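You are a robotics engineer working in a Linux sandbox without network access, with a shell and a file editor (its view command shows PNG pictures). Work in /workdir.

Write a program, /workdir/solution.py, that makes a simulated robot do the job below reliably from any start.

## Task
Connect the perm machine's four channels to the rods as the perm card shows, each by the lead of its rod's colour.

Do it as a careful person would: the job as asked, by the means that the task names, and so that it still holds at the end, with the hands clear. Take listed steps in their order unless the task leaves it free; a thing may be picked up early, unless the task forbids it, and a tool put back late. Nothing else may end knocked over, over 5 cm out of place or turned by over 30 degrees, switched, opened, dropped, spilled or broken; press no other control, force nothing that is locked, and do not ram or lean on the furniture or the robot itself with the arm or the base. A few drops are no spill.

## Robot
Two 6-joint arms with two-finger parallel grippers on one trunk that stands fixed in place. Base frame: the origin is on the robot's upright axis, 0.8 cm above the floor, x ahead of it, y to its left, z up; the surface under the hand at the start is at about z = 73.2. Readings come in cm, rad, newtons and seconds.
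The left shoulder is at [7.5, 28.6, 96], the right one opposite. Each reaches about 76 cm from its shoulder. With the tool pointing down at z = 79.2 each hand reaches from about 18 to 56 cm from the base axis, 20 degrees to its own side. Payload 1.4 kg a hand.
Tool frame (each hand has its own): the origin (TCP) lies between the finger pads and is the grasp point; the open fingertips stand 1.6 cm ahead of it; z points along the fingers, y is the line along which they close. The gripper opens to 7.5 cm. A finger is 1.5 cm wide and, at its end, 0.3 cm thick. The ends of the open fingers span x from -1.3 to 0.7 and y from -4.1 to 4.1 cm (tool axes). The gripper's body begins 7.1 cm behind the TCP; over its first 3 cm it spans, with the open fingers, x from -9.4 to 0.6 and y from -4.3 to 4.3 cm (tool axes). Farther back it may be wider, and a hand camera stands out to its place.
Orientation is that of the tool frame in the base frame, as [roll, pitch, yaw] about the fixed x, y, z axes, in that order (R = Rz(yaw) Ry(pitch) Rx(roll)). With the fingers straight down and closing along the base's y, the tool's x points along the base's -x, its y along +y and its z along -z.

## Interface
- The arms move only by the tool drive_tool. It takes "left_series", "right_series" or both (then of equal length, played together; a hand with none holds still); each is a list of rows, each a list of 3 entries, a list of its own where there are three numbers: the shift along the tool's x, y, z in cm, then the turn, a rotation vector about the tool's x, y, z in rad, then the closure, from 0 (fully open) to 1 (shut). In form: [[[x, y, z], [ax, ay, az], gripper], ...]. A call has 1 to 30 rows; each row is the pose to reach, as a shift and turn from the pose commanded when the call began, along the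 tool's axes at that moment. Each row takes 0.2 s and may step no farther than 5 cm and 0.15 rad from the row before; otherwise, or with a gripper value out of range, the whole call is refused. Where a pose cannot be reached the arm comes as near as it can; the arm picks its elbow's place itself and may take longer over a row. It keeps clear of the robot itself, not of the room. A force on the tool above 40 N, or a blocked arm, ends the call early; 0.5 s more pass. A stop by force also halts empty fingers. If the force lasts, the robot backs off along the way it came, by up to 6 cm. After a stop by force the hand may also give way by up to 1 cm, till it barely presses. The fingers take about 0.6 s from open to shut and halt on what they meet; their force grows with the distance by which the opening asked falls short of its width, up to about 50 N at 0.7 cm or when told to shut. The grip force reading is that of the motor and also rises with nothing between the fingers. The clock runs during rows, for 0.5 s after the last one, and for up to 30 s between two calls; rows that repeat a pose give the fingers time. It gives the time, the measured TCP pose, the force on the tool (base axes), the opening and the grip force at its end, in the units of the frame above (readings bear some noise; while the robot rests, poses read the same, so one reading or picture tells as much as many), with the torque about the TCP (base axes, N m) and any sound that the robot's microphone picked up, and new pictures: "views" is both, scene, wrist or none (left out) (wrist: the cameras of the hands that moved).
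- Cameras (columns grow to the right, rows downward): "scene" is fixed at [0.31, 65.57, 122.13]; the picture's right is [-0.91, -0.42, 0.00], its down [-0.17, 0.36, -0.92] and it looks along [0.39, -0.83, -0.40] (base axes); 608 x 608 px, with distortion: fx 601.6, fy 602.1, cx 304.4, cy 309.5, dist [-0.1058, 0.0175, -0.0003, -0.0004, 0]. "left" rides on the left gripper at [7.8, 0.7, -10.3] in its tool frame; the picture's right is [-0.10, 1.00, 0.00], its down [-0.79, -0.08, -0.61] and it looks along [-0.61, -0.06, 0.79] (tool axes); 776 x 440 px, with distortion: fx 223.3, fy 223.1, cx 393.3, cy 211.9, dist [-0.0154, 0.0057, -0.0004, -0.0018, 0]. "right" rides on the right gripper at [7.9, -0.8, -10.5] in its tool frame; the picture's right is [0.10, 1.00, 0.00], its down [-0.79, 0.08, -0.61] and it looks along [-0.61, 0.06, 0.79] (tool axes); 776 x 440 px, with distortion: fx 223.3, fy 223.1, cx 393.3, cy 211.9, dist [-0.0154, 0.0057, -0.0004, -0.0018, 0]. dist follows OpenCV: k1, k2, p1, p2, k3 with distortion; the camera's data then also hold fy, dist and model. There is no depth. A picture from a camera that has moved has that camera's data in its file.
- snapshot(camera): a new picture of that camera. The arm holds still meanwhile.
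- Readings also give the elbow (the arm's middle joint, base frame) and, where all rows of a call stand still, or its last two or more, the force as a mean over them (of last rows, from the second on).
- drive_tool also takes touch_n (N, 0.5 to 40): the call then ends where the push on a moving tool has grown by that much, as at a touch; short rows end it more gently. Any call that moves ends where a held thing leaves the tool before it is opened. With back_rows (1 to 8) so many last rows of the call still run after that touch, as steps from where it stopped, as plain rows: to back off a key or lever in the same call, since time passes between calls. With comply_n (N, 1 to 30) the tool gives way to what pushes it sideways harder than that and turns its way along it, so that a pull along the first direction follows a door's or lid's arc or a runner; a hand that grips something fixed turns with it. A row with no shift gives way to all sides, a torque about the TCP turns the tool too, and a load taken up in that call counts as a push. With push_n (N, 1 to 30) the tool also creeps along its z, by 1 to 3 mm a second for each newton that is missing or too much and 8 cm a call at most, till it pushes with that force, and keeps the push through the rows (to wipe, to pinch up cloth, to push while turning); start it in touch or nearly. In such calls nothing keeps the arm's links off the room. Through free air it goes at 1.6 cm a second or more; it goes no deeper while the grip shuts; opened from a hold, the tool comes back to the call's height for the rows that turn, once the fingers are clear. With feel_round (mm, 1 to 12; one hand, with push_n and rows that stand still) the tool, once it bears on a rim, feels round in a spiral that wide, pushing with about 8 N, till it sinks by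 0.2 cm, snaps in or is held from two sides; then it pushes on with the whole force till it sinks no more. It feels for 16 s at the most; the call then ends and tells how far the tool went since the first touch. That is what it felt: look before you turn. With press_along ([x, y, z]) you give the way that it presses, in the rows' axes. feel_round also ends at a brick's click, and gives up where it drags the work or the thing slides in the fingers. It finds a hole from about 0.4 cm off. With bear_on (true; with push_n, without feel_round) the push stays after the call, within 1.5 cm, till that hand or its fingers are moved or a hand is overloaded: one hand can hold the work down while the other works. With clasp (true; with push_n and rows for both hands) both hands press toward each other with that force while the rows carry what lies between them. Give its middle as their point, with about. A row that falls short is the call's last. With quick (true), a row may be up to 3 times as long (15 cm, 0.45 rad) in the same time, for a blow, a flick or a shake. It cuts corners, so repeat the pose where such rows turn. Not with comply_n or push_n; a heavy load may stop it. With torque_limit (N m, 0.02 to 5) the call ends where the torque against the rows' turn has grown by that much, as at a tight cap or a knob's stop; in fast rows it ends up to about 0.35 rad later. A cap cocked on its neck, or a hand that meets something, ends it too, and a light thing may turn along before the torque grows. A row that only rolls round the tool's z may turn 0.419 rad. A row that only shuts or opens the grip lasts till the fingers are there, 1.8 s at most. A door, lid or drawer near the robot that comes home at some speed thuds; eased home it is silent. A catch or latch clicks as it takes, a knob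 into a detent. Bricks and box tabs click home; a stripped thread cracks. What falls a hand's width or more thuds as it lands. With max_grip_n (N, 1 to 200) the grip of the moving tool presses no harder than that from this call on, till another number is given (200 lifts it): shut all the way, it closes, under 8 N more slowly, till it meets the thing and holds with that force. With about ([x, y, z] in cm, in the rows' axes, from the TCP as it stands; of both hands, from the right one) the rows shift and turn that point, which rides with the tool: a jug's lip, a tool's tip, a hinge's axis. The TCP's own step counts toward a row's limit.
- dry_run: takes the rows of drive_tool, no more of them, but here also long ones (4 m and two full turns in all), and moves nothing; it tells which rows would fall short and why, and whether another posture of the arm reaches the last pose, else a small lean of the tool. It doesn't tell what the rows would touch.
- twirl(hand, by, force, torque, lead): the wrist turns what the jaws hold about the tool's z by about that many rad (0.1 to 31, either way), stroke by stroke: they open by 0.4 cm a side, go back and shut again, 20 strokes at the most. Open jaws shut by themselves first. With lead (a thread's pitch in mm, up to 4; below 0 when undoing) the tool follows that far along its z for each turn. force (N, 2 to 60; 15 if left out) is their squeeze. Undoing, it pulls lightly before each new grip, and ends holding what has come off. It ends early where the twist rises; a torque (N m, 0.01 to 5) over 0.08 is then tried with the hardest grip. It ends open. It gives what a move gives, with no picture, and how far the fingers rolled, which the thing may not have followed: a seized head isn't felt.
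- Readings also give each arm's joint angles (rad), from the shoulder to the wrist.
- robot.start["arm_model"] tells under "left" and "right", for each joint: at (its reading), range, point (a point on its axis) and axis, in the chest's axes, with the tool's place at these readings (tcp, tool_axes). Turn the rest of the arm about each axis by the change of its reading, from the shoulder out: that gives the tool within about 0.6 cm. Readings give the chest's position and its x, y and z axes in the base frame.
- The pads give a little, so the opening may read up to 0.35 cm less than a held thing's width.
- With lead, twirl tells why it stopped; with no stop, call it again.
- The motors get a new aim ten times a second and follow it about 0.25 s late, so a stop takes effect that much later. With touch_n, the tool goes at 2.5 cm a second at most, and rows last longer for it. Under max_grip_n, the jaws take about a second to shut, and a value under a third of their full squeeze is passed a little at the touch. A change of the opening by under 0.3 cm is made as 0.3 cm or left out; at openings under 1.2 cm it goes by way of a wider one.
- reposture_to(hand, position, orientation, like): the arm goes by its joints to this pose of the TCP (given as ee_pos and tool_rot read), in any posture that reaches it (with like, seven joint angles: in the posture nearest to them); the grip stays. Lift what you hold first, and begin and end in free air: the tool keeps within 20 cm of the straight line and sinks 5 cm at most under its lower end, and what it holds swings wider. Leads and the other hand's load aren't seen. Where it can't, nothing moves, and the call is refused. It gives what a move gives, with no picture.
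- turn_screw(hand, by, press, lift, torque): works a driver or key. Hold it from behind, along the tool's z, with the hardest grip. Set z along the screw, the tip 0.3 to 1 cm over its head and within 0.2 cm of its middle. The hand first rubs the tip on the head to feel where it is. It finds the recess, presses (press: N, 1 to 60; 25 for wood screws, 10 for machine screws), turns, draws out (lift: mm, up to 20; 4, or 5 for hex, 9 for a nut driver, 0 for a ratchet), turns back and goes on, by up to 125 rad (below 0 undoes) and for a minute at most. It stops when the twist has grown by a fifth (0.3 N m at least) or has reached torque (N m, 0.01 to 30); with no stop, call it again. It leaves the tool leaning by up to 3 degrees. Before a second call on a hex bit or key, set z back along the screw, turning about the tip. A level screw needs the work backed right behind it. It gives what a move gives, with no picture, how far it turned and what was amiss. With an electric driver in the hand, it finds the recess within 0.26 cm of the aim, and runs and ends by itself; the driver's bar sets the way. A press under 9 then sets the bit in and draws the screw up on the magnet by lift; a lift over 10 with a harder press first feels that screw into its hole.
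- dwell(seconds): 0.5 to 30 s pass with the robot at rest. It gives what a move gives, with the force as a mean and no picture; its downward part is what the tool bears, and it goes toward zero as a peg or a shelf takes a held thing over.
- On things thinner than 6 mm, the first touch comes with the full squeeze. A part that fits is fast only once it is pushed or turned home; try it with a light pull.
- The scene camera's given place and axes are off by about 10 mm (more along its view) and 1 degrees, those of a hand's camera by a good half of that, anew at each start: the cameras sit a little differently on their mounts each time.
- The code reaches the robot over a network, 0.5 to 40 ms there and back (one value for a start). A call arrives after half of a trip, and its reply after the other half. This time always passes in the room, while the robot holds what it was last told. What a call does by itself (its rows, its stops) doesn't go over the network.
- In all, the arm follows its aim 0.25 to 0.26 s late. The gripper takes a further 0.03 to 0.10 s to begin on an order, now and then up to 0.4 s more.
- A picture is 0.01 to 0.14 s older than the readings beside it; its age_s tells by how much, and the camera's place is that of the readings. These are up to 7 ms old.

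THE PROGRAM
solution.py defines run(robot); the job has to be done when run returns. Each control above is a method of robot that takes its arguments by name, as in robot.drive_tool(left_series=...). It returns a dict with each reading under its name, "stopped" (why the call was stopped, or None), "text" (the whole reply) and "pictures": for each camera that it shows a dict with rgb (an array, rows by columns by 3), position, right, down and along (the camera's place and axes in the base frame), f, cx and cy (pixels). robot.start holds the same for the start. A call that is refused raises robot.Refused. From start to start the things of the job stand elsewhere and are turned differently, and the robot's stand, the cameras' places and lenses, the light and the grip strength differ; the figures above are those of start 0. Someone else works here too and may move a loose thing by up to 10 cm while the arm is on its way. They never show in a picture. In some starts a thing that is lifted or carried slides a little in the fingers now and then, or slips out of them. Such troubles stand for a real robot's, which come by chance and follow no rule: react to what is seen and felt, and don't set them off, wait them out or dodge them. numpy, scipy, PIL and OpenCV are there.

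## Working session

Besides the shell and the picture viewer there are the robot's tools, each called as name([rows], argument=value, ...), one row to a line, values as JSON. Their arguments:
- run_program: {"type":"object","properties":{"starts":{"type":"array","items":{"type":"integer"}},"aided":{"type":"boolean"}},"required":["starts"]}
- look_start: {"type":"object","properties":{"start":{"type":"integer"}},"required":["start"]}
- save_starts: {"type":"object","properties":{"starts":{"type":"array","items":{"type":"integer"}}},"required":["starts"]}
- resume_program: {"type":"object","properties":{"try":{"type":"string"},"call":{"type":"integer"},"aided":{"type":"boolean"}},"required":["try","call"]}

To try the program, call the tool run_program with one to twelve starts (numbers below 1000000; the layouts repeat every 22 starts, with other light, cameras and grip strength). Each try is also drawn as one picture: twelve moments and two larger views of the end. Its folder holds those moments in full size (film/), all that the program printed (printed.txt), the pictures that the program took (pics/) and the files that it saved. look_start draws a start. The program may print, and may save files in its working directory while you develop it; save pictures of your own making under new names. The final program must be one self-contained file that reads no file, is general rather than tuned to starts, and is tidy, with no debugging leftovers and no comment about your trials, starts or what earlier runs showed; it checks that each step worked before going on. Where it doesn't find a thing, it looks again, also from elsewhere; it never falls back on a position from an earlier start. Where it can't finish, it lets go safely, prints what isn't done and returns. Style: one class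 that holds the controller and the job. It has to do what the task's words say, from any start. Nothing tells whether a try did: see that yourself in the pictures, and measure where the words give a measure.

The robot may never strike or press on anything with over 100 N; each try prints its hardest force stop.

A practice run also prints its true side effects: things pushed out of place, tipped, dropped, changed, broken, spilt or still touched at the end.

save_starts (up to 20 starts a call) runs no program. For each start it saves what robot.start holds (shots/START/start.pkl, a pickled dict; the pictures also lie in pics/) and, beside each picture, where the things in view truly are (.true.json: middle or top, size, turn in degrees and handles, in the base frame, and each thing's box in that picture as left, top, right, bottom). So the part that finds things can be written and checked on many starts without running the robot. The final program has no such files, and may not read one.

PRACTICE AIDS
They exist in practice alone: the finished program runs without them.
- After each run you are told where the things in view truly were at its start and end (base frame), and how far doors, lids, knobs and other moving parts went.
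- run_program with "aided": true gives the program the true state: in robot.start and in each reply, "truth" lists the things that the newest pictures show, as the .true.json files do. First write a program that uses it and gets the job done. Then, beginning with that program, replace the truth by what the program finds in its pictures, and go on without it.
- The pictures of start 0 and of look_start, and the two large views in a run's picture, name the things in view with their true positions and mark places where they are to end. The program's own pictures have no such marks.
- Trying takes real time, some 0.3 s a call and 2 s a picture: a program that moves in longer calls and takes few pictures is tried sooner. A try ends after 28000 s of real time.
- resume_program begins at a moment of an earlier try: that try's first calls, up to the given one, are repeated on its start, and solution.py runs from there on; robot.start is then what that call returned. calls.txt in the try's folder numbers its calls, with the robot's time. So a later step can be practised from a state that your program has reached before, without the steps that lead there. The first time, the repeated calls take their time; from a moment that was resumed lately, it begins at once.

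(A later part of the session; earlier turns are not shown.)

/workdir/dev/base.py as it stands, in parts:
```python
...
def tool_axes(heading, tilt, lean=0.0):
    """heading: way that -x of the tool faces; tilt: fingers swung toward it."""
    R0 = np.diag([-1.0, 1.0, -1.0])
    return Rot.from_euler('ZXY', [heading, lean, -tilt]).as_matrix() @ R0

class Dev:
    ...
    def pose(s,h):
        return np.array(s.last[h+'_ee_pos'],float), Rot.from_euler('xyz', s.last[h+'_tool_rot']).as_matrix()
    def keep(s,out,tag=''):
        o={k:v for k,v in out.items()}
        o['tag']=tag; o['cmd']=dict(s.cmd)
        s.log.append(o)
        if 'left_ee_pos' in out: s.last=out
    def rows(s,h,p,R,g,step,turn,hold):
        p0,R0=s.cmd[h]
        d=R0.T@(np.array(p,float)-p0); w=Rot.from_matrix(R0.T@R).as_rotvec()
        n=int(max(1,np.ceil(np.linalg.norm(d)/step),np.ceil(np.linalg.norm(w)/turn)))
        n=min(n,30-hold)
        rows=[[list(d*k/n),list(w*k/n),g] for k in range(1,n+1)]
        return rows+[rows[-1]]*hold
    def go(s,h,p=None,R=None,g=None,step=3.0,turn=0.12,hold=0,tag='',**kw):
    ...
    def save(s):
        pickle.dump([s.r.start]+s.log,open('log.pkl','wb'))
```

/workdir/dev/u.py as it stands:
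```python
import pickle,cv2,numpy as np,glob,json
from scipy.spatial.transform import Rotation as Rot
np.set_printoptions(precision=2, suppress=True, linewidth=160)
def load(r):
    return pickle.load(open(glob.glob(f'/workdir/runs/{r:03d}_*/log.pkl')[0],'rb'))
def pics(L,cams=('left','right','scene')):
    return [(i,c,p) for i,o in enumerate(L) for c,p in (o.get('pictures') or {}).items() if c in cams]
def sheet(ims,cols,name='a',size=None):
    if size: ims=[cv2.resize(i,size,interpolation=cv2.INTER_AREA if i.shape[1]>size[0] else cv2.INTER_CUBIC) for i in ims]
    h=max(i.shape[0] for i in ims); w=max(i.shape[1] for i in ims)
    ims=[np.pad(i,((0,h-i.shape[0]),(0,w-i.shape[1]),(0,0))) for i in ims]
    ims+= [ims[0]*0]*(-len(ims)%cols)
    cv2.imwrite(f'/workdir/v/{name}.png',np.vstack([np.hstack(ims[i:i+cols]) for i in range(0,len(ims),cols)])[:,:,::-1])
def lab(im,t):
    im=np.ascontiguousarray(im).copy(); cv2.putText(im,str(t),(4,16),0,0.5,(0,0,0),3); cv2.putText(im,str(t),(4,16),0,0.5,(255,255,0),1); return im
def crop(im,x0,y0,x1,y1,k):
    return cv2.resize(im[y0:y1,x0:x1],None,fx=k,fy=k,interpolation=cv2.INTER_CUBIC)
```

View /workdir/v/a.png

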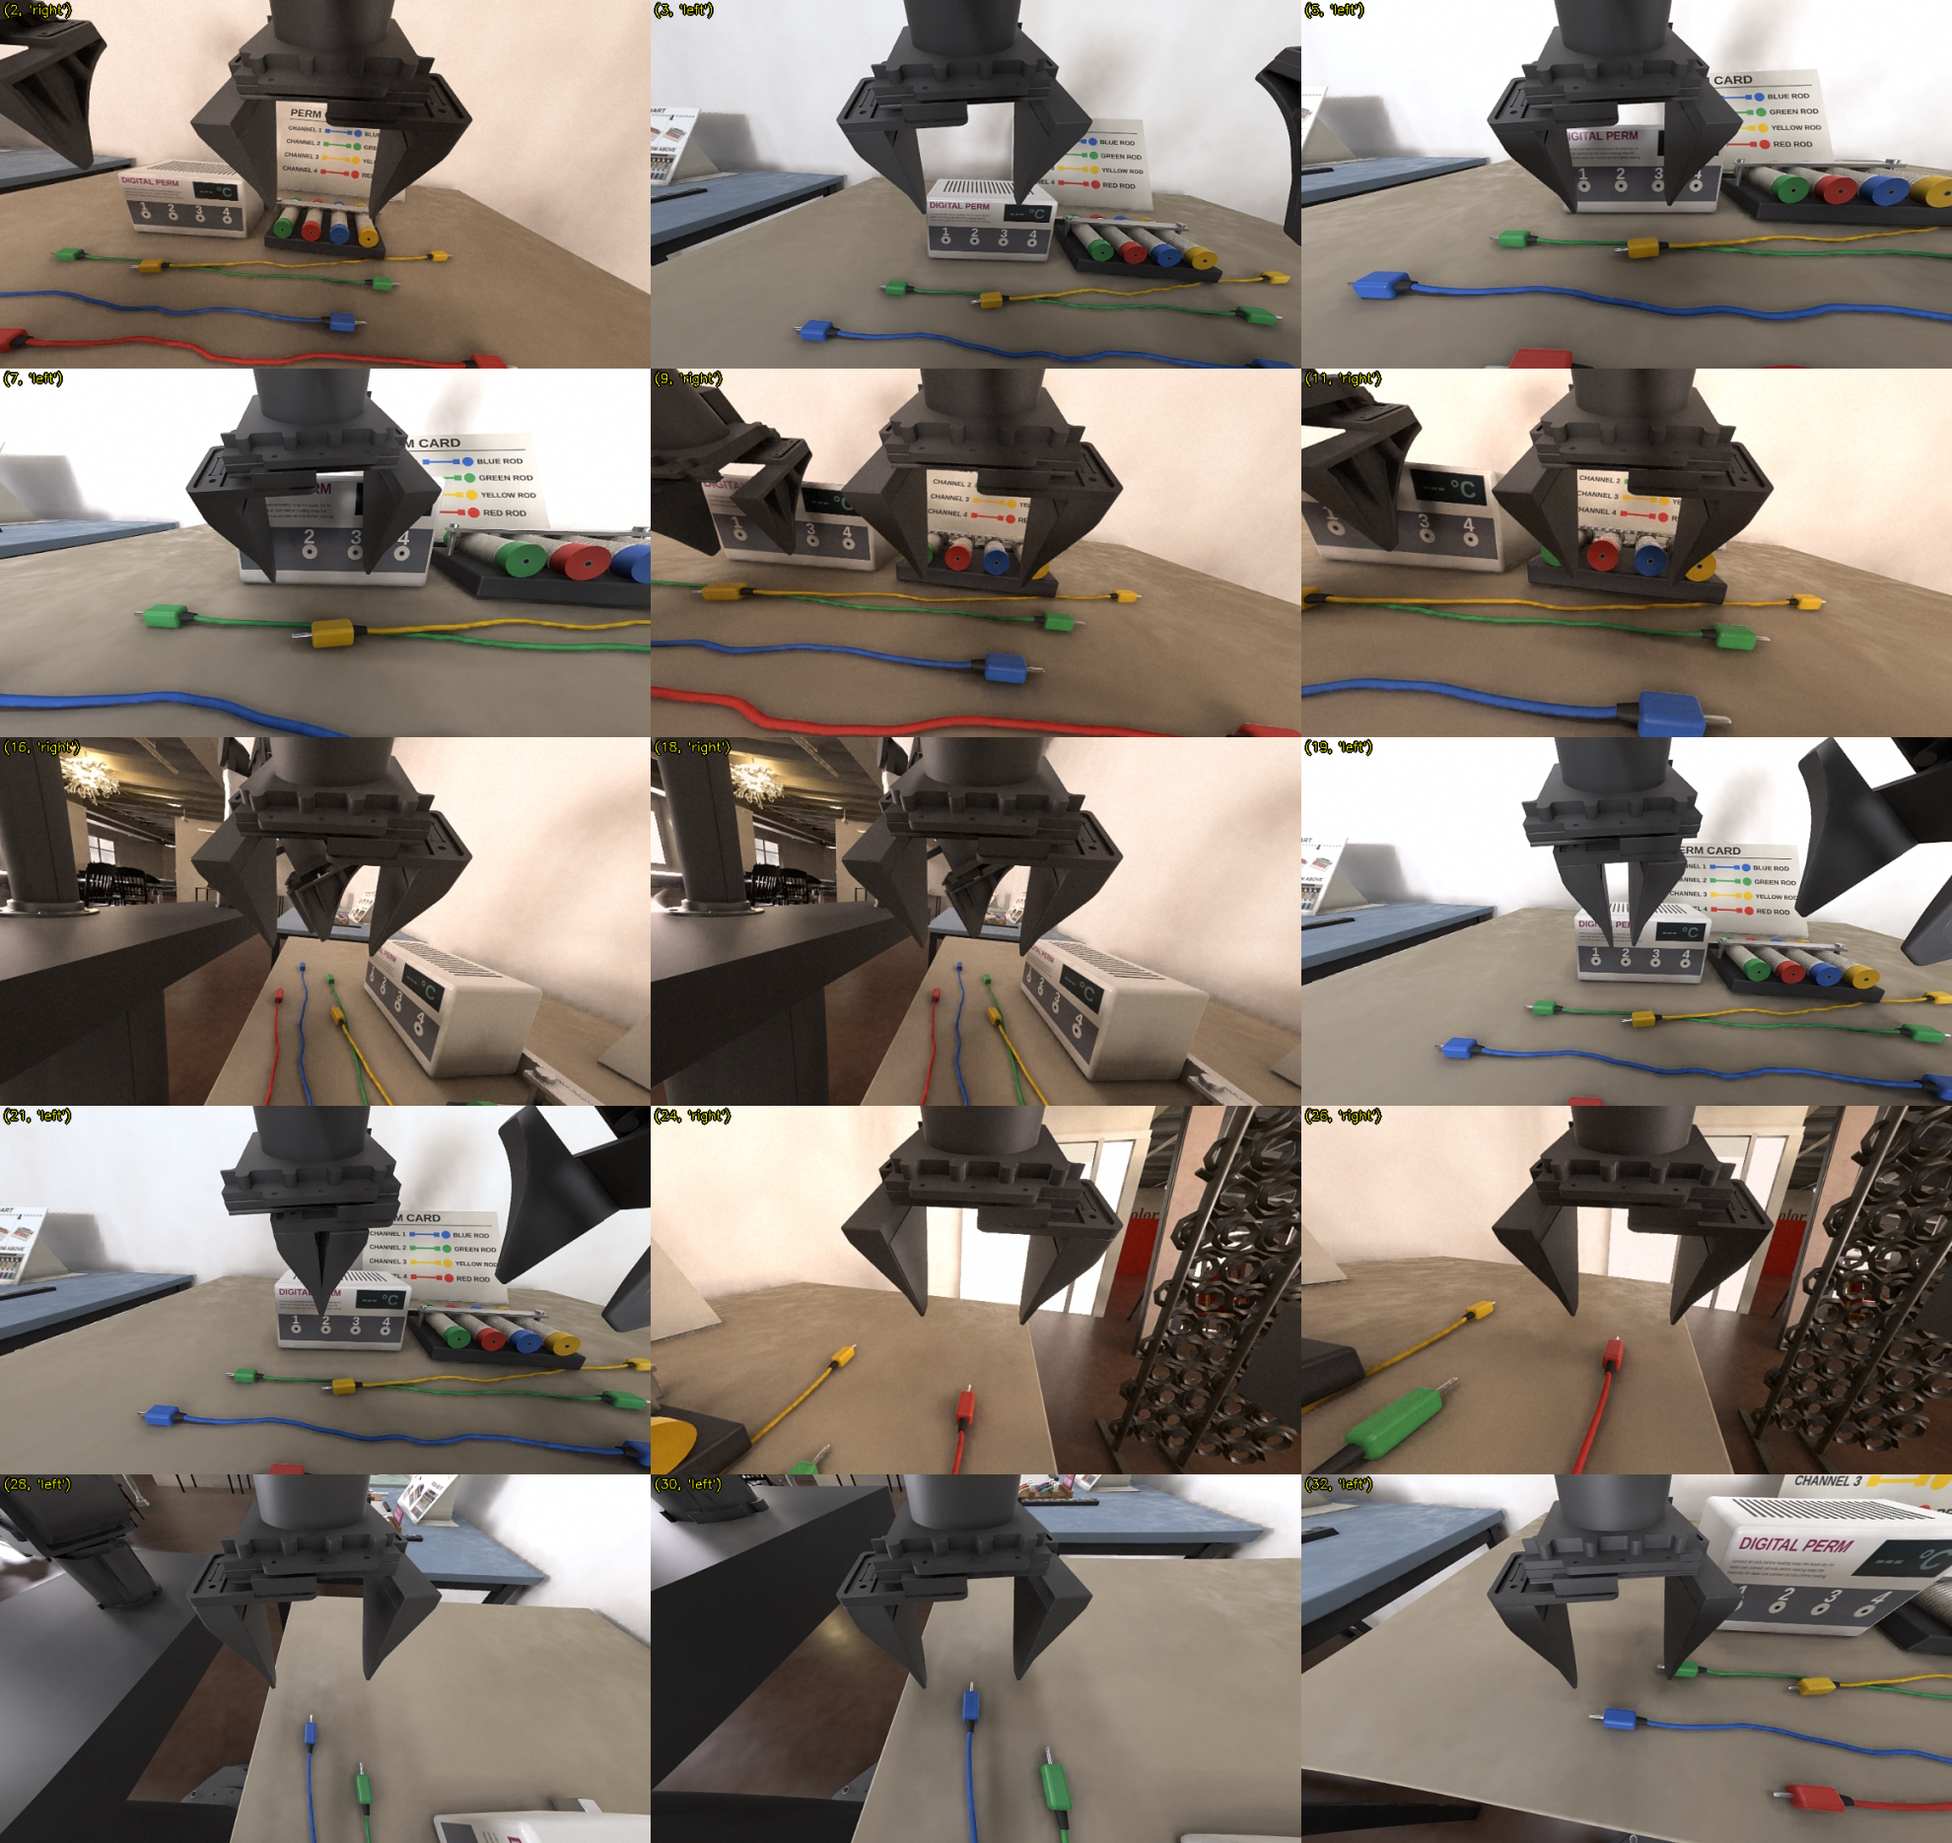

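```bash
cd /workdir/dev; python3 -c "
from u import *
L=load(3)
g=lambda i,c: L[i]['pictures'][c]['rgb'][::-1,::-1] if c!='scene' else L[i]['pictures'][c]['rgb']
ims=[crop(g(7,'left'),280,110,540,290,3.5),crop(g(11,'right'),260,160,520,340,3.5),crop(g(18,'right'),320,120,450,250,4.8),crop(g(12,'scene'),100,200,400,420,2.9),crop(g(21,'left'),310,180,510,320,4.5),crop(g(7,'left'),330,280,460,350,7)]
sheet(ims,2)
"
```

```text
(no output)
```

View /workdir/v/a.png

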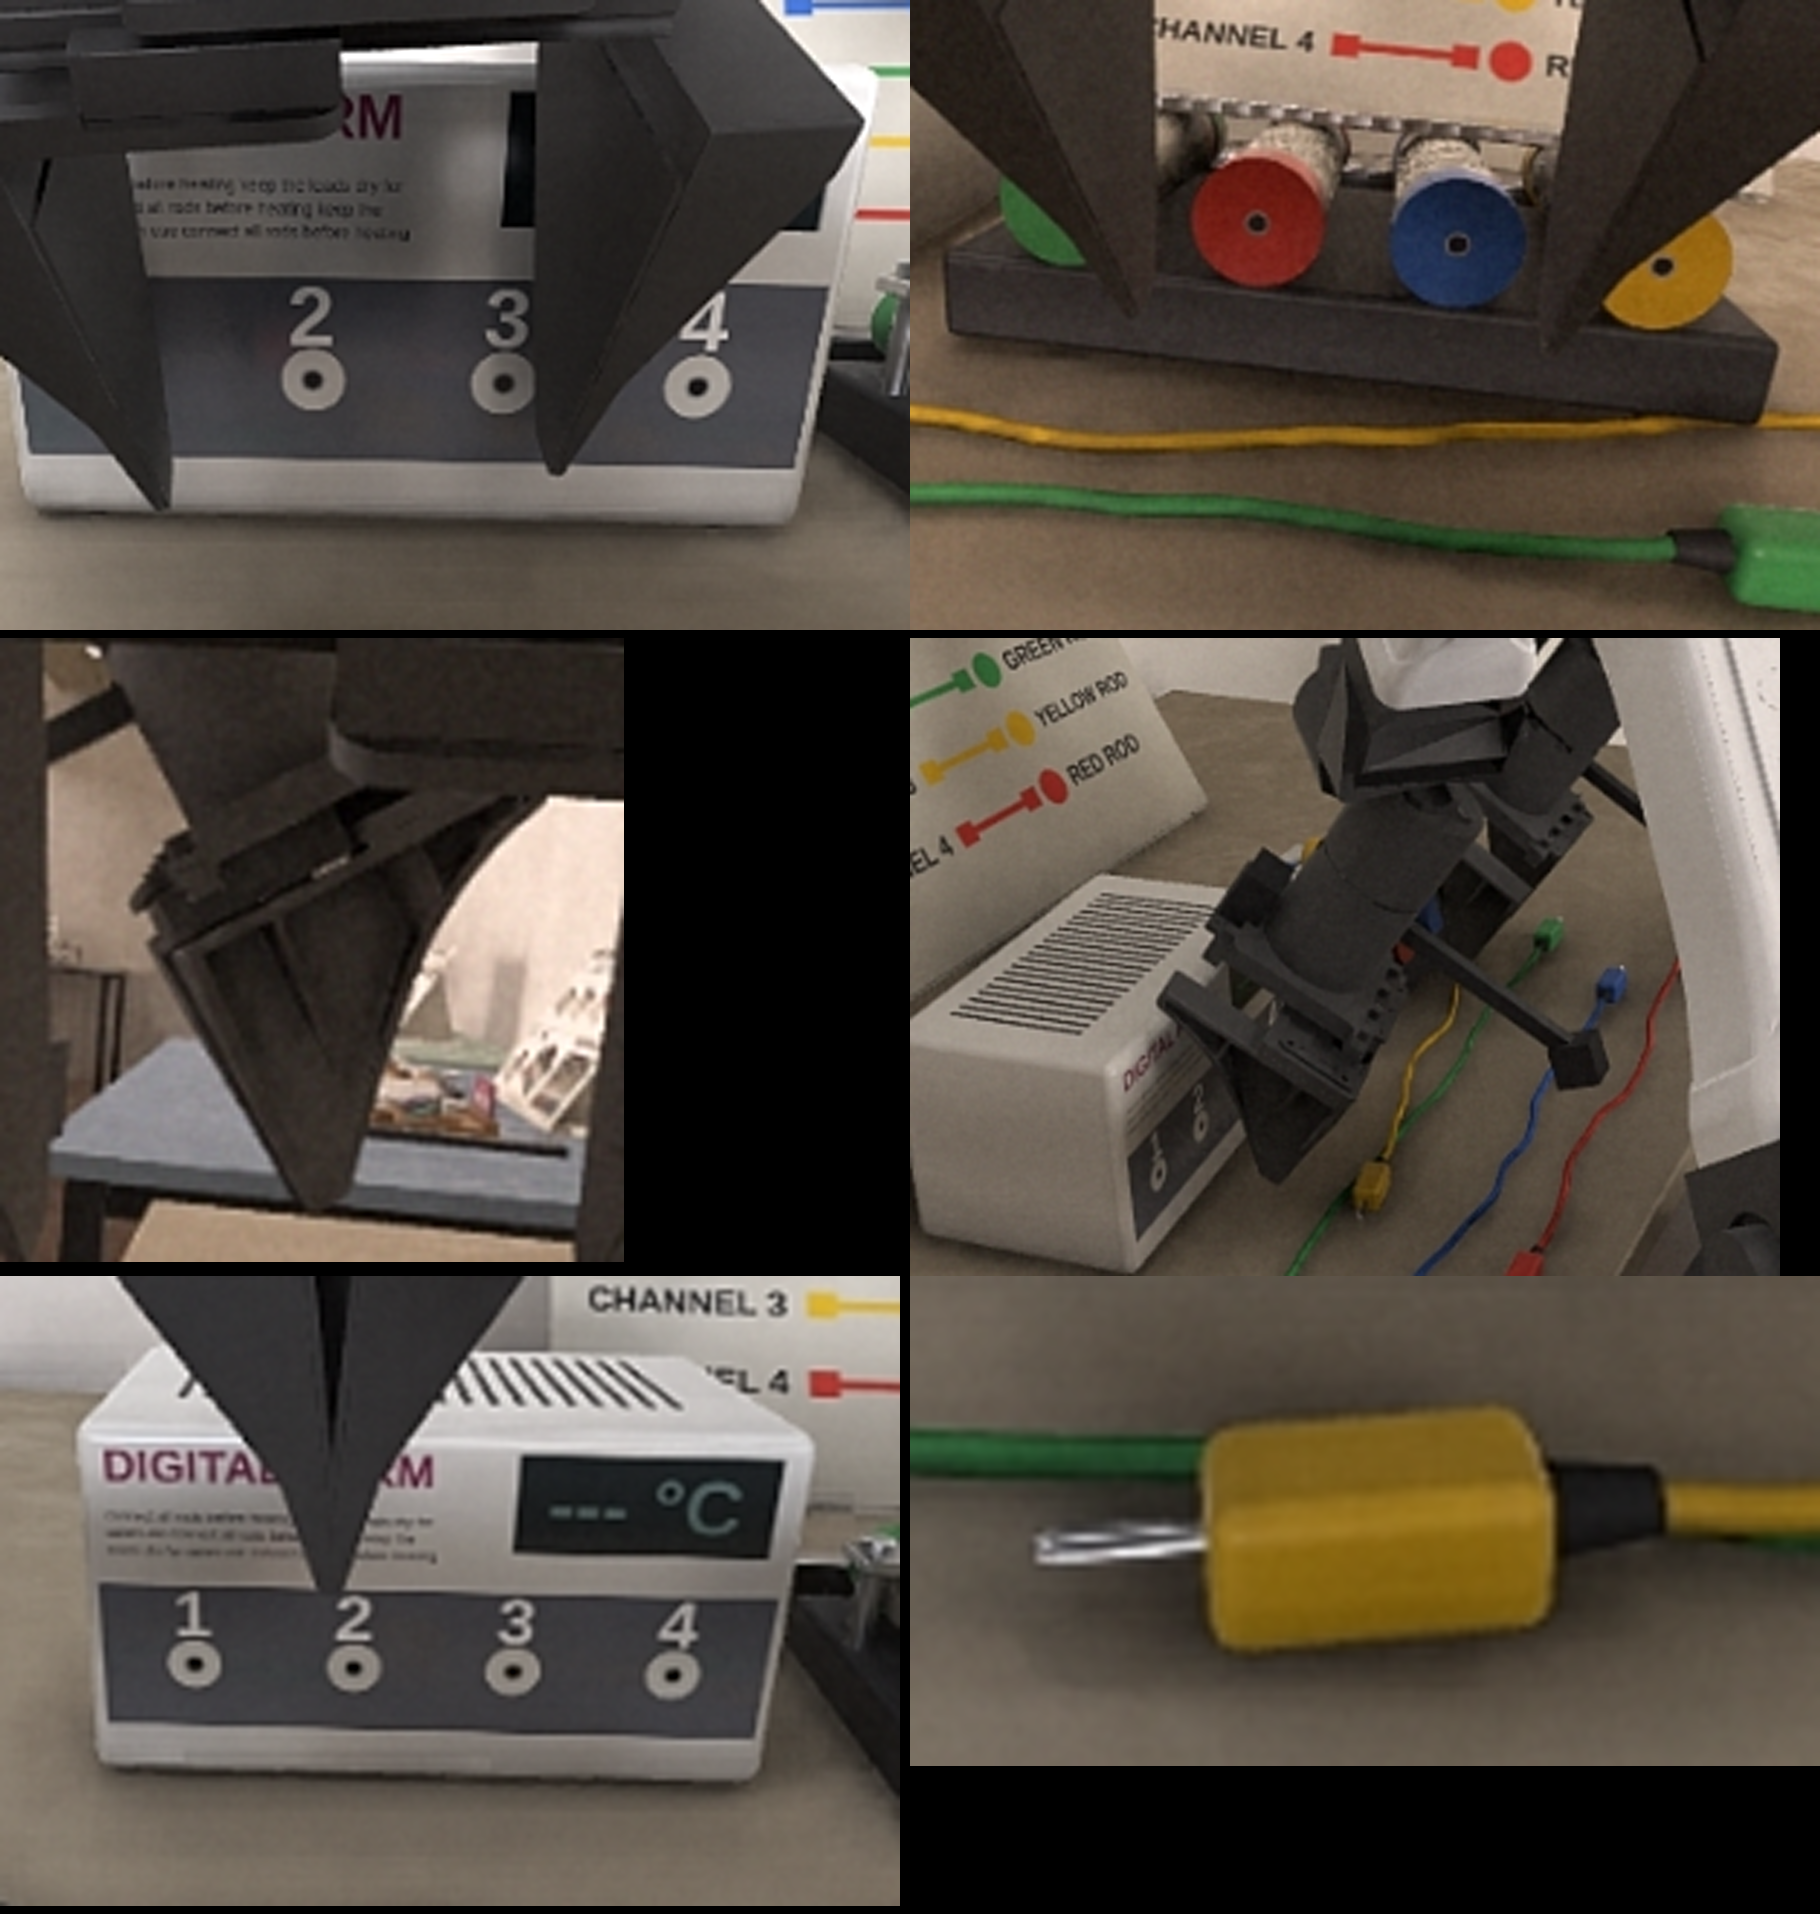

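```bash
cd /workdir/dev; cat > kin.py <<'EOF'
class Chain:
    J=[0,1,3,4,5,6]
    def __init__(s,start,h):
        m=start['arm_model'][h]; C=np.array(start['chest axes'],float).T; c=np.array(start['chest position'],float)
        C=np.eye(3); c=np.array([0,0,96.0])
        s.q0=np.array(m['at'])[s.J]; s.range=np.array(m['range'])[s.J]
        s.pt=np.array(m['point'])[s.J]@C.T+c; ax=np.array(m['axis'])[s.J]@C.T; s.ax=ax/np.linalg.norm(ax,axis=1)[:,None]
        s.tcp=C@np.array(m['tcp'])+c; s.R=Rot.from_matrix(C@np.array(m['tool_axes']).T).as_matrix()
    def fk(s,q,full=False):
        R=np.eye(3); t=np.zeros(3); P=[];A=[]
        for i in range(6):
            P.append(R@s.pt[i]+t); A.append(R@s.ax[i])
            Ri=cv2.Rodrigues(s.ax[i]*(q[i]-s.q0[i]))[0]
            t=t+R@(s.pt[i]-Ri@s.pt[i]); R=R@Ri
        p=R@s.tcp+t
        if full:
            P=np.array(P);A=np.array(A)
            return p,R@s.R,np.vstack([np.cross(A,p-P).T,A.T]),P
        return p,R@s.R
    def ik(s,p,R,q):
        q=np.array(q,float)
        for _ in range(60):
            a,b,J,_=s.fk(q,True)
            e=np.r_[p-a,20*Rot.from_matrix(R@b.T).as_rotvec()]; J=J.copy(); J[3:]*=20
            if np.abs(e).max()<1e-4: break
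            dq=np.linalg.solve(J.T@J+0.05*np.eye(6),J.T@e); dq*=min(1,0.4/np.abs(dq).max())
            q=np.clip(q+dq,s.range[:,0],s.range[:,1])
        return q,np.linalg.norm(e)
EOF
python3 -c "
from u import *
exec(open('kin.py').read())
np.set_printoptions(precision=3)
L=load(3)
for h in ('left','right'):
    ch=Chain(L[0],h); X=[];Y=[]
    for o in L[1:]:
        if h+'_ee_pos' not in o: continue
        q=np.array(o[h+'_joint angles'])[ch.J]; p,R,J,_=ch.fk(q,True)
        Rm=Rot.from_euler('xyz',o[h+'_tool_rot']).as_matrix()
        qc,e=ch.ik(*o['cmd'][h],q)
        tau=J.T@np.r_[np.array(o[h+'_force'])/100,o[h+'_moment']]
        print(h[0],o['time_s'],p-o[h+'_ee_pos'],'dq',qc-q,'tau',np.round(tau,2))
print(L[7]['truth'] if len(str(L[7]['truth']))<600 else str(L[7]['truth'])[:600])
"
```

```text
l 1.8 [0.01  0.015 0.012] dq [ 0.007  0.013  0.022 -0.059  0.043  0.021] tau [-0.37 -0.87 -0.88 -0.2   0.27 -0.08]
l 3.6 [ 0.024 -0.012  0.043] dq [ 0.007  0.013  0.019 -0.015  0.015  0.01 ] tau [-0.09 -0.97 -1.08 -0.32  0.1  -0.03]
l 5.0 [ 0.034  0.002 -0.023] dq [-0.004  0.016 -0.017 -0.035 -0.011 -0.014] tau [-0.35  0.71  1.4   0.82  0.13 -0.1 ]
l 6.0 [ 0.025 -0.02   0.021] dq [-0.002  0.025 -0.026 -0.012 -0.014 -0.017] tau [-0.03  0.84  1.9   1.21  0.06 -0.15]
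l 7.3 [ 0.002 -0.042  0.026] dq [-0.002  0.022 -0.021 -0.008 -0.009 -0.007] tau [-0.41  0.55  2.14  1.46  0.26 -0.23]
l 8.3 [ 0.002 -0.042  0.026] dq [-0.002  0.022 -0.021 -0.008 -0.009 -0.007] tau [-0.59  0.61  1.92  1.28  0.33 -0.21]
l 9.9 [ 0.002 -0.042  0.026] dq [-0.002  0.022 -0.021 -0.008 -0.009 -0.007] tau [ 0.07  0.7   2.34  1.56  0.08 -0.2 ]
l 11.4 [-0.013 -0.025  0.003] dq [ 0.007 -0.013  0.012  0.042  0.019  0.023] tau [ 0.29 -0.6  -1.69 -1.12 -0.11  0.17]
l 14.6 [ 0.019 -0.001  0.057] dq [ 0.007 -0.01   0.009  0.016  0.015  0.012] tau [-0.05 -0.5  -1.79 -1.25  0.01  0.17]
l 16.5 [ 0.011  0.011 -0.022] dq [ 0.007 -0.012  0.009  0.011  0.015  0.009] tau [ 0.07 -0.34 -1.13 -0.78 -0.06  0.12]
l 18.4 [ 0.005  0.038 -0.019] dq [ 0.007 -0.012  0.009  0.002  0.015  0.007] tau [ 0.19 -0.12 -0.82 -0.64 -0.11  0.09]
l 21.7 [ 0.005  0.038 -0.019] dq [ 0.007 -0.012  0.009  0.002  0.015  0.007] tau [ 0.02 -0.08 -0.87 -0.68 -0.05  0.04]
l 24.9 [ 0.005  0.038 -0.019] dq [ 0.007 -0.012  0.009  0.002  0.015  0.007] tau [-0.13  0.15 -0.32 -0.34 -0.04 -0.01]
l 25.8 [ 0.005  0.038 -0.019] dq [ 0.007 -0.012  0.009  0.002  0.015  0.007] tau [ 0.05  0.24 -0.52 -0.58 -0.13  0.07]
l 29.2 [-0.004 -0.039  0.028] dq [-0.012 -0.017  0.012  0.015 -0.026  0.02 ] tau [-0.02 -0.49 -1.68 -1.18 -0.01  0.12]
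l 30.6 [ 0.025 -0.03   0.003] dq [-0.005  0.017  0.009 -0.048 -0.012  0.004] tau [ 0.13 -0.42 -0.44 -0.11 -0.13 -0.  ]
l 33.9 [-0.006 -0.008  0.025] dq [ 0.004  0.015 -0.01   0.008 -0.009 -0.044] tau [-0.28  0.39  1.77  1.22  0.23 -0.07]
r 1.8 [ 0.022  0.031 -0.027] dq [ 0.    -0.002  0.001  0.     0.002 -0.   ] tau [-0.01  0.06  0.07 -0.    0.    0.04]
r 3.6 [-0.001 -0.034 -0.01 ] dq [ 0.009 -0.015  0.017 -0.057  0.017 -0.008] tau [-0.15 -0.44 -1.78 -1.14  0.02  0.08]
r 5.0 [-0.004 -0.017 -0.008] dq [ 0.009 -0.01   0.014 -0.017  0.015 -0.008] tau [-0.23 -0.29 -1.48 -0.98  0.11  0.03]
r 6.0 [-0.004 -0.017 -0.008] dq [ 0.009 -0.01   0.014 -0.017  0.015 -0.008] tau [-0.36 -0.54 -1.82 -1.09  0.13  0.02]
r 7.3 [0.034 0.055 0.054] dq [-0.002  0.015 -0.005 -0.046 -0.004 -0.007] tau [ 0.46 -0.28 -0.25 -0.04 -0.21  0.1 ]
r 8.3 [-0.024 -0.031 -0.016] dq [-0.005  0.021 -0.021 -0.013 -0.007 -0.011] tau [-0.03 -0.21  1.05  0.72  0.05  0.04]
r 9.9 [-0.011 -0.026 -0.007] dq [ 0.014 -0.018  0.02   0.055  0.021  0.019] tau [-0.54 -0.7  -1.54 -0.87  0.26 -0.1 ]
r 11.4 [0.02  0.016 0.006] dq [ 0.01  -0.017  0.017  0.019  0.015  0.013] tau [-0.06 -0.4  -1.47 -0.99 -0.   -0.03]
r 14.6 [ 0.064 -0.029  0.015] dq [ 0.01   0.014 -0.021  0.04  -0.023 -0.046] tau [0.22 0.63 1.64 0.9  0.09 0.17]
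r 16.5 [ 0.048 -0.03   0.01 ] dq [ 0.008  0.014 -0.021  0.014 -0.016 -0.009] tau [ 0.27  0.51  1.89  1.15 -0.01  0.25]
r 18.4 [ 0.048 -0.03   0.01 ] dq [ 0.008  0.014 -0.021  0.014 -0.016 -0.009] tau [ 0.46  0.64  1.97  1.18 -0.01  0.25]
r 21.7 [ 0.003 -0.004  0.022] dq [-0.007 -0.002  0.001  0.001  0.03   0.031] tau [ 0.57  0.24  0.07 -0.14 -0.33 -0.02]
r 24.9 [0.015 0.012 0.004] dq [-0.009  0.018 -0.024  0.019  0.017  0.019] tau [-0.26  0.63  2.16  1.3   0.01 -0.24]
r 25.8 [-0.006 -0.044  0.021] dq [-0.005  0.013  0.014 -0.062  0.015  0.008] tau [ 0.3  -0.66 -1.12 -0.47 -0.04 -0.03]
r 29.2 [ 0.032 -0.042  0.035] dq [-0.005  0.011  0.014 -0.019  0.015  0.006] tau [ 0.43 -0.58 -0.48 -0.1  -0.15 -0.03]
r 30.6 [ 0.032 -0.042  0.035] dq [-0.005  0.011  0.014 -0.019  0.015  0.006] tau [ 0.5  -0.55 -0.59 -0.14 -0.2  -0.05]
r 33.9 [ 0.032 -0.042  0.035] dq [-0.005  0.011  0.014 -0.019  0.015  0.006] tau [ 0.16 -0.44 -0.26  0.04 -0.01 -0.1 ]
[{'name': 'red lead', 'centre': [31.9, -18.0, 73.5], 'corners': [[34.9, -38.7, 73.9], [34.9, -38.7, 73.9], [28.6, 2.7, 73.9], [28.6, 2.7, 73.9]], 'top_z': 73.9}, {'name': 'red plug', 'centre': [28.3, 5.0, 73.9], 'size': [1.4, 1.4, 5.2], 'yaw': -171.0, 'tilt': 90, 'foot_top_z': [73.2, 74.6]}, {'name': 'red plug', 'centre': [35.2, -41.0, 73.9], 'size': [1.4, 1.4, 5.2], 'yaw': -171.0, 'tilt': 90, 'foot_top_z': [73.2, 74.6]}, {'name': 'blue lead', 'centre': [33.8, -3.5, 73.5], 'corners': [[36.3, -24.2, 73.9], [36.3, -24.2, 73.9], [31.1, 17.2, 73.9], [31.1, 17.2, 73.9]], 'top_z': 73.9}, {'name': 'b
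```

save_starts(starts=[22,23,24,25,26,27,28,29,30,31,32,33,34,35,36,37,38,39,40,43])

```text
shots/22: start.pkl, pics/000_scene.true.json, pics/000_right.true.json, pics/000_left.true.json
shots/23: start.pkl, pics/000_scene.true.json, pics/000_right.true.json, pics/000_left.true.json
shots/24: start.pkl, pics/000_scene.true.json, pics/000_right.true.json, pics/000_left.true.json
shots/25: start.pkl, pics/000_scene.true.json, pics/000_right.true.json, pics/000_left.true.json
shots/26: start.pkl, pics/000_scene.true.json, pics/000_right.true.json, pics/000_left.true.json
shots/27: start.pkl, pics/000_scene.true.json, pics/000_right.true.json, pics/000_left.true.json
shots/28: start.pkl, pics/000_scene.true.json, pics/000_right.true.json, pics/000_left.true.json
shots/29: start.pkl, pics/000_scene.true.json, pics/000_right.true.json, pics/000_left.true.json
shots/30: start.pkl, pics/000_scene.true.json, pics/000_right.true.json, pics/000_left.true.json
shots/31: start.pkl, pics/000_scene.true.json, pics/000_right.true.json, pics/000_left.true.json
shots/32: start.pkl, pics/000_scene.true.json, pics/000_right.true.json, pics/000_left.true.json
shots/33: start.pkl, pics/000_scene.true.json, pics/000_right.true.json, pics/000_left.true.json
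shots/34: start.pkl, pics/000_scene.true.json, pics/000_right.true.json, pics/000_left.true.json
shots/35: start.pkl, pics/000_scene.true.json, pics/000_right.true.json, pics/000_left.true.json
shots/36: start.pkl, pics/000_scene.true.json, pics/000_right.true.json, pics/000_left.true.json
shots/37: start.pkl, pics/000_scene.true.json, pics/000_right.true.json, pics/000_left.true.json
shots/38: start.pkl, pics/000_scene.true.json, pics/000_right.true.json, pics/000_left.true.json
shots/39: start.pkl, pics/000_scene.true.json, pics/000_right.true.json, pics/000_left.true.json
shots/40: start.pkl, pics/000_scene.true.json, pics/000_right.true.json, pics/000_left.true.json
shots/43: start.pkl, pics/000_scene.true.json, pics/000_right.true.json, pics/000_left.true.json
```

```bash
cd /workdir/dev; sleep 1; python3 -c "
from u import *
import os
for s in sorted(map(int,os.listdir('../shots'))):
    D=pickle.load(open(f'../shots/{s}/start.pkl','rb'))
    o=[]
    for h in ('left','right'):
        p=D['pictures'][h]; R=Rot.from_euler('xyz',D[h+'_tool_rot']).as_matrix()
        o+=[np.round(R.T@(p['position']-D[h+'_ee_pos']),1),R.T@p['along']]
    print(s,*o,p['f'])
"
```

```text
0 [  7.8   0.7 -10.3] [-0.61 -0.06  0.79] [  7.9  -0.7 -10.5] [-0.61  0.06  0.79] 223.3
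1 [  7.9   0.8 -10.5] [-0.61 -0.06  0.79] [  7.9  -0.7 -10.5] [-0.61  0.06  0.79] 223.3
2 [  7.9   0.8 -10.5] [-0.61 -0.06  0.79] [  7.9  -0.7 -10.6] [-0.61  0.06  0.79] 223.3
3 [  8.1   0.8 -10.4] [-0.61 -0.06  0.79] [  7.9  -0.7 -10.5] [-0.61  0.06  0.79] 223.3
4 [  7.9   0.8 -10.5] [-0.61 -0.06  0.79] [  7.9  -0.7 -10.5] [-0.61  0.06  0.79] 223.3
5 [  7.9   0.8 -10.5] [-0.61 -0.06  0.79] [  7.9  -0.7 -10.5] [-0.61  0.06  0.79] 223.3
6 [  7.9   0.8 -10.5] [-0.61 -0.06  0.79] [  7.9  -0.7 -10.5] [-0.61  0.06  0.79] 223.3
7 [  7.9   0.8 -10.5] [-0.61 -0.06  0.79] [  7.9  -0.7 -10.5] [-0.61  0.06  0.79] 223.3
8 [  7.9   0.8 -10.5] [-0.61 -0.06  0.79] [  7.9  -0.7 -10.5] [-0.61  0.06  0.79] 223.3
9 [  7.9   0.8 -10.5] [-0.61 -0.06  0.79] [  7.9  -0.7 -10.5] [-0.61  0.06  0.79] 223.3
10 [  7.9   0.8 -10.5] [-0.61 -0.06  0.79] [  7.9  -0.7 -10.6] [-0.61  0.06  0.79] 223.3
11 [  7.9   0.8 -10.5] [-0.61 -0.06  0.79] [  7.9  -0.7 -10.5] [-0.61  0.06  0.79] 223.3
12 [  7.9   0.8 -10.5] [-0.61 -0.06  0.79] [  7.9  -0.7 -10.5] [-0.61  0.06  0.79] 223.3
13 [  8.    0.8 -10.4] [-0.61 -0.06  0.79] [  8.   -0.7 -10.5] [-0.61  0.06  0.79] 223.3
14 [  7.9   0.8 -10.5] [-0.61 -0.06  0.79] [  7.9  -0.7 -10.5] [-0.61  0.06  0.79] 223.3
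15 [  7.9   0.8 -10.5] [-0.61 -0.06  0.79] [  7.9  -0.7 -10.5] [-0.61  0.06  0.79] 223.3
16 [  7.9   0.8 -10.5] [-0.61 -0.06  0.79] [  8.   -0.7 -10.5] [-0.61  0.06  0.79] 223.3
17 [  7.9   0.8 -10.5] [-0.61 -0.06  0.79] [  7.9  -0.8 -10.6] [-0.61  0.06  0.79] 223.3
18 [  7.9   0.8 -10.5] [-0.61 -0.06  0.79] [  7.9  -0.7 -10.6] [-0.61  0.06  0.79] 223.3
19 [  7.9   0.8 -10.5] [-0.61 -0.06  0.79] [  8.   -0.7 -10.5] [-0.61  0.06  0.79] 223.3
20 [  7.9   0.8 -10.5] [-0.61 -0.06  0.79] [  7.9  -0.7 -10.5] [-0.61  0.06  0.79] 223.3
21 [  7.9   0.8 -10.5] [-0.61 -0.06  0.79] [  7.9  -0.7 -10.6] [-0.61  0.06  0.79] 223.3
22 [  7.9   0.8 -10.5] [-0.61 -0.06  0.79] [  7.9  -0.7 -10.5] [-0.61  0.06  0.79] 223.3
23 [  7.9   0.8 -10.5] [-0.61 -0.06  0.79] [  8.   -0.7 -10.5] [-0.61  0.06  0.79] 223.3
24 [  7.9   0.8 -10.5] [-0.61 -0.06  0.79] [  7.9  -0.7 -10.5] [-0.61  0.06  0.79] 223.3
25 [  7.9   0.8 -10.5] [-0.61 -0.06  0.79] [  7.9  -0.7 -10.5] [-0.61  0.06  0.79] 223.3
26 [  7.9   0.8 -10.5] [-0.61 -0.06  0.79] [  7.9  -0.7 -10.5] [-0.61  0.06  0.79] 223.3
27 [  7.9   0.8 -10.5] [-0.61 -0.06  0.79] [  7.9  -0.7 -10.6] [-0.61  0.06  0.79] 223.3
28 [  7.9   0.8 -10.5] [-0.61 -0.06  0.79] [  7.9  -0.7 -10.5] [-0.61  0.06  0.79] 223.3
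29 [  7.9   0.8 -10.5] [-0.61 -0.06  0.79] [  7.9  -0.7 -10.5] [-0.61  0.06  0.79] 223.3
30 [  7.9   0.8 -10.5] [-0.61 -0.06  0.79] [  7.8  -0.7 -10.5] [-0.61  0.06  0.79] 223.3
31 [  7.9   0.8 -10.5] [-0.61 -0.06  0.79] [  7.9  -0.8 -10.5] [-0.61  0.06  0.79] 223.3
32 [  7.9   0.8 -10.5] [-0.61 -0.06  0.79] [  7.9  -0.7 -10.5] [-0.61  0.06  0.79] 223.3
33 [  7.9   0.7 -10.5] [-0.61 -0.06  0.79] [  7.9  -0.8 -10.5] [-0.61  0.06  0.79] 223.3
34 [  7.9   0.8 -10.5] [-0.61 -0.06  0.79] [  7.9  -0.7 -10.5] [-0.61  0.06  0.79] 223.3
35 [  7.9   0.8 -10.5] [-0.61 -0.06  0.79] [  7.9  -0.7 -10.6] [-0.61  0.06  0.79] 223.3
36 [  7.9   0.8 -10.5] [-0.61 -0.06  0.79] [  7.9  -0.7 -10.6] [-0.61  0.06  0.79] 223.3
37 [  7.9   0.8 -10.5] [-0.61 -0.06  0.79] [  7.9  -0.7 -10.5] [-0.61  0.06  0.79] 223.3
38 [  7.9   0.8 -10.5] [-0.61 -0.06  0.79] [  7.9  -0.7 -10.6] [-0.61  0.06  0.79] 223.3
39 [  7.9   0.8 -10.5] [-0.61 -0.06  0.79] [  7.9  -0.7 -10.5] [-0.61  0.06  0.79] 223.3
40 [  7.9   0.8 -10.5] [-0.61 -0.06  0.79] [  7.9  -0.7 -10.5] [-0.61  0.06  0.79] 223.3
43 [  7.9   0.8 -10.5] [-0.61 -0.06  0.79] [  7.9  -0.7 -10.5] [-0.61  0.06  0.79] 223.3
```

```bash
cd /workdir; cat > dev/e2.py <<'EOF'
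def run(robot):
    d=Dev(robot); D=np.radians
    np.set_printoptions(precision=1)
    try:
        h='left'; ch=Chain(robot.start,h)
        d.go(h,[36,3,84],tool_axes(D(9),D(45)),hold=10)
        print(robot.dry_run(left_series=[[[0,0,1],[0,0,0],0],[[0,0,100],[0,0,0],0]]))
        def qm(): return ch.ik(*d.pose(h),np.array(d.last[h+'_joint angles'])[ch.J])[0]
        qc0=ch.ik(*d.cmd[h],qm())[0]
        def to(q,hold):
            p,R=ch.fk(q); out=robot.drive_tool(left_series=d.rows(h,p,R,0,3,.12,hold)); d.cmd[h]=(p,R); d.keep(out)
        t=time.time()
        for k in list(range(0,12))+list(range(12,-12,-1))+list(range(-12,1)):
            to(qc0+k*0.004,3); print(k*4,(qm()-qc0)*1000,d.last['left_force'],d.last['left_moment'])
        print('real',time.time()-t)
        to(qc0+0.05,0)
        for i in range(6):
            print(d.last['time_s'],(qm()-qc0)*1000); d.keep(robot.dwell(seconds=0.5))
        p,R=ch.fk(qc0)
        out=robot.reposture_to(hand=h,position=list(p),orientation=list(Rot.from_matrix(R).as_euler('xyz')),like=d.last['left_joint angles']); d.keep(out); d.cmd[h]=(p,R)
        print(out['text'][:200],out['time_s'],(qm()-qc0)*1000)
        for k in (0.05,-0.05,0.05,-0.05):
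            to(qc0+k,12); print(k,(qm()-qc0-k)*1000)
    finally:
        d.save()
EOF
cat dev/base.py dev/kin.py dev/e2.py > solution.py
```

```text
(no output)
```

run_program(starts=[0], aided=true)

```text
start 0: the program ran to its end; ended at 92 s after 63 calls; force stops 0; side effects: none; picture: runs/005_start0/film.png
truly, at the start (base frame, cm): red lead middle [31.9, -18.0, 73.5]; red plug middle [28.3, 5.0, 73.9], turned -171.0 degrees; red plug middle [35.2, -41.0, 73.9], turned -171.0 degrees; blue lead middle [33.8, -3.5, 73.5]; blue plug middle [30.8, 19.6, 73.9], turned -173.0 degrees; blue plug middle [36.6, -26.6, 73.9], turned -173.0 degrees; yellow lead middle [45.5, -21.0, 73.5]; yellow plug middle [38.6, 1.2, 73.9], turned -163.0 degrees; yellow plug middle [52.3, -43.3, 73.9], turned -163.0 degrees; green lead middle [40.8, -8.8, 73.5]; green plug middle [37.8, 14.3, 73.9], turned -173.0 degrees; green plug middle [43.4, -32.0, 73.9], turned -173.0 degrees; perm machine middle [52.7, 3.3, 79.0], turned -81.0 degrees; perm rod holder middle [54.0, -22.1, 76.6], turned -85.0 degrees
truly, at the end (base frame, cm): red lead middle [31.9, -18.0, 73.5]; red plug middle [28.3, 5.0, 73.9], turned -171.0 degrees; red plug middle [35.2, -41.0, 73.9], turned -171.0 degrees; blue lead middle [33.8, -3.5, 73.5]; blue plug middle [30.8, 19.6, 73.9], turned -173.0 degrees; blue plug middle [36.6, -26.6, 73.9], turned -173.0 degrees; yellow lead middle [45.5, -21.0, 73.5]; yellow plug middle [38.6, 1.2, 73.9], turned -163.0 degrees; yellow plug middle [52.3, -43.3, 73.9], turned -163.0 degrees; green lead middle [40.8, -8.8, 73.5]; green plug middle [37.8, 14.3, 73.9], turned -173.0 degrees; green plug middle [43.4, -32.0, 73.9],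 turned -173.0 degrees; perm machine middle [52.7, 3.3, 79.0], turned -81.0 degrees; perm rod holder middle [54.0, -22.1, 76.6], turned -85.0 degrees
0.6] [-1.0, -1.0, -3.3] [0.05, 0.01, 0.04]
-8 [-1.3 19.1  6.6  5.   7.9  2.2] [-0.8, -0.1, -3.4] [0.03, -0.03, 0.06]
-12 [-7.2 11.1  3.6 -1.4 -2.5 -5.8] [-1.1, -1.6, -3.1] [0.05, 0.01, 0.08]
-16 [-9.  10.6 -7.5 -2.7 -4.  -8.7] [0.4, 0.0, -3.7] [0.07, 0.03, 0.04]
-20 [-14.9   5.2  -9.3  -0.4  -9.5 -13. ] [0.0, -1.0, -1.9] [0.1, -0.03, 0.08]
-24 [-15.8   2.6  -7.7 -11.9  -9.5 -14.3] [-0.2, -1.3, -3.4] [0.05, 0.02, 0.05]
-28 [-20.6  -6.8  -7.7 -24.1 -12.6 -24. ] [-0.2, -0.4, -3.1] [0.06, 0.02, 0.07]
-32 [-24.8  -6.4 -16.6 -24.  -17.7 -23.8] [-1.4, -0.6, -3.6] [0.01, -0.03, 0.03]
-36 [-29.9  -9.8 -19.1 -22.6 -25.7 -27.1] [-1.7, -0.3, -4.2] [0.04, 0.0, 0.06]
-40 [-34.8 -15.3 -21.1 -30.5 -30.3 -35.1] [-0.9, -0.5, -3.3] [0.07, 0.01, 0.06]
-44 [-34.8 -18.9 -24.8 -29.6 -28.9 -34.3] [-0.9, -0.9, -3.8] [0.05, 0.01, 0.04]
-48 [-40.4 -22.5 -29.  -32.9 -35.1 -42.9] [-1.2, -0.4, -3.9] [0.04, -0.01, 0.03]
-44 [-39.4 -22.4 -27.9 -38.3 -34.8 -42. ] [-1.0, -0.2, -2.7] [0.04, 0.01, 0.03]
-40 [-39.2 -22.4 -27.5 -38.6 -34.7 -41.8] [0.1, 0.7, -2.0] [0.07, 0.01, 0.04]
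-36 [-36.1 -21.8 -28.6 -36.4 -33.6 -40.1] [1.5, -0.7, -1.5] [0.04, -0.03, -0.04]
-32 [-34.7 -21.8 -28.6 -36.1 -33.4 -39.7] [0.3, -0.3, -0.9] [0.03, -0.02, -0.02]
-28 [-32.5 -22.3 -27.6 -35.9 -34.7 -32.7] [1.0, 0.6, -0.4] [-0.02, 0.08, -0.07]
-24 [-28.3 -22.4 -26.2 -39.1 -34.8 -35.1] [2.1, -1.2, 0.7] [-0.05, 0.06, -0.04]
-20 [-23.5 -21.5 -28.  -36.1 -29.1 -29.5] [1.0, -0.7, 1.2] [-0.03, 0.02, -0.08]
-16 [-23.  -20.9 -28.7 -31.7 -28.4 -23.6] [2.5, -0.2, 0.9] [-0.04, 0.04, -0.1]
-12 [-20.1 -21.8 -23.3 -31.6 -29.2 -19.1] [1.8, -0.3, 2.6] [-0.05, 0.06, -0.04]
-8 [-12.3 -20.6 -20.8 -23.9 -18.3 -12.6] [0.5, 1.6, 2.1] [-0.03, -0.03, -0.03]
-4 [-11.4 -14.9 -18.3 -14.  -16.9 -11.7] [0.0, 0.8, 1.8] [-0.06, 0.03, -0.07]
0 [ -8.2 -12.1 -16.2  -9.4 -14.9  -5.6] [1.0, 1.5, 1.4] [-0.07, 0.05, -0.1]
real 41.35633707046509
70.1 [39.4 33.6 43.7 26.5 22.5 29.5]
71.1 [42.8 35.  42.5 32.8 37.5 38.6]
72.1 [42.8 35.  42.5 32.8 37.5 38.6]
73.2 [42.8 35.  42.5 32.8 37.5 38.6]
74.2 [42.8 35.  42.5 32.8 37.5 38.6]
75.2 [42.8 35.  42.5 32.8 37.5 38.6]
time_s: 77.0
left_ee_pos: [35.0, 4.32, 82.36]
left_tool_rot: [3.058, 0.768, -3.032]
left_force: [-0.6, 0.0, -2.7]
left_moment: [0.07, -0.01, 0.05]
left_width: 7.5
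left_finger_force: 0.0
left_joint ang 77.0 [ 7.2 25.8 27.4 16.5 20.1 14.6]
0.05 [ -3.7 -11.  -13.9 -13.7 -18.3  -8.7]
-0.05 [ 6.1 28.1  8.3 17.6 14.  12.7]
0.05 [ -8.7 -14.8 -14.   -6.6 -18.8  -8.4]
-0.05 [ 5.9 22.3 20.  11.1  9.9  4.7]
```

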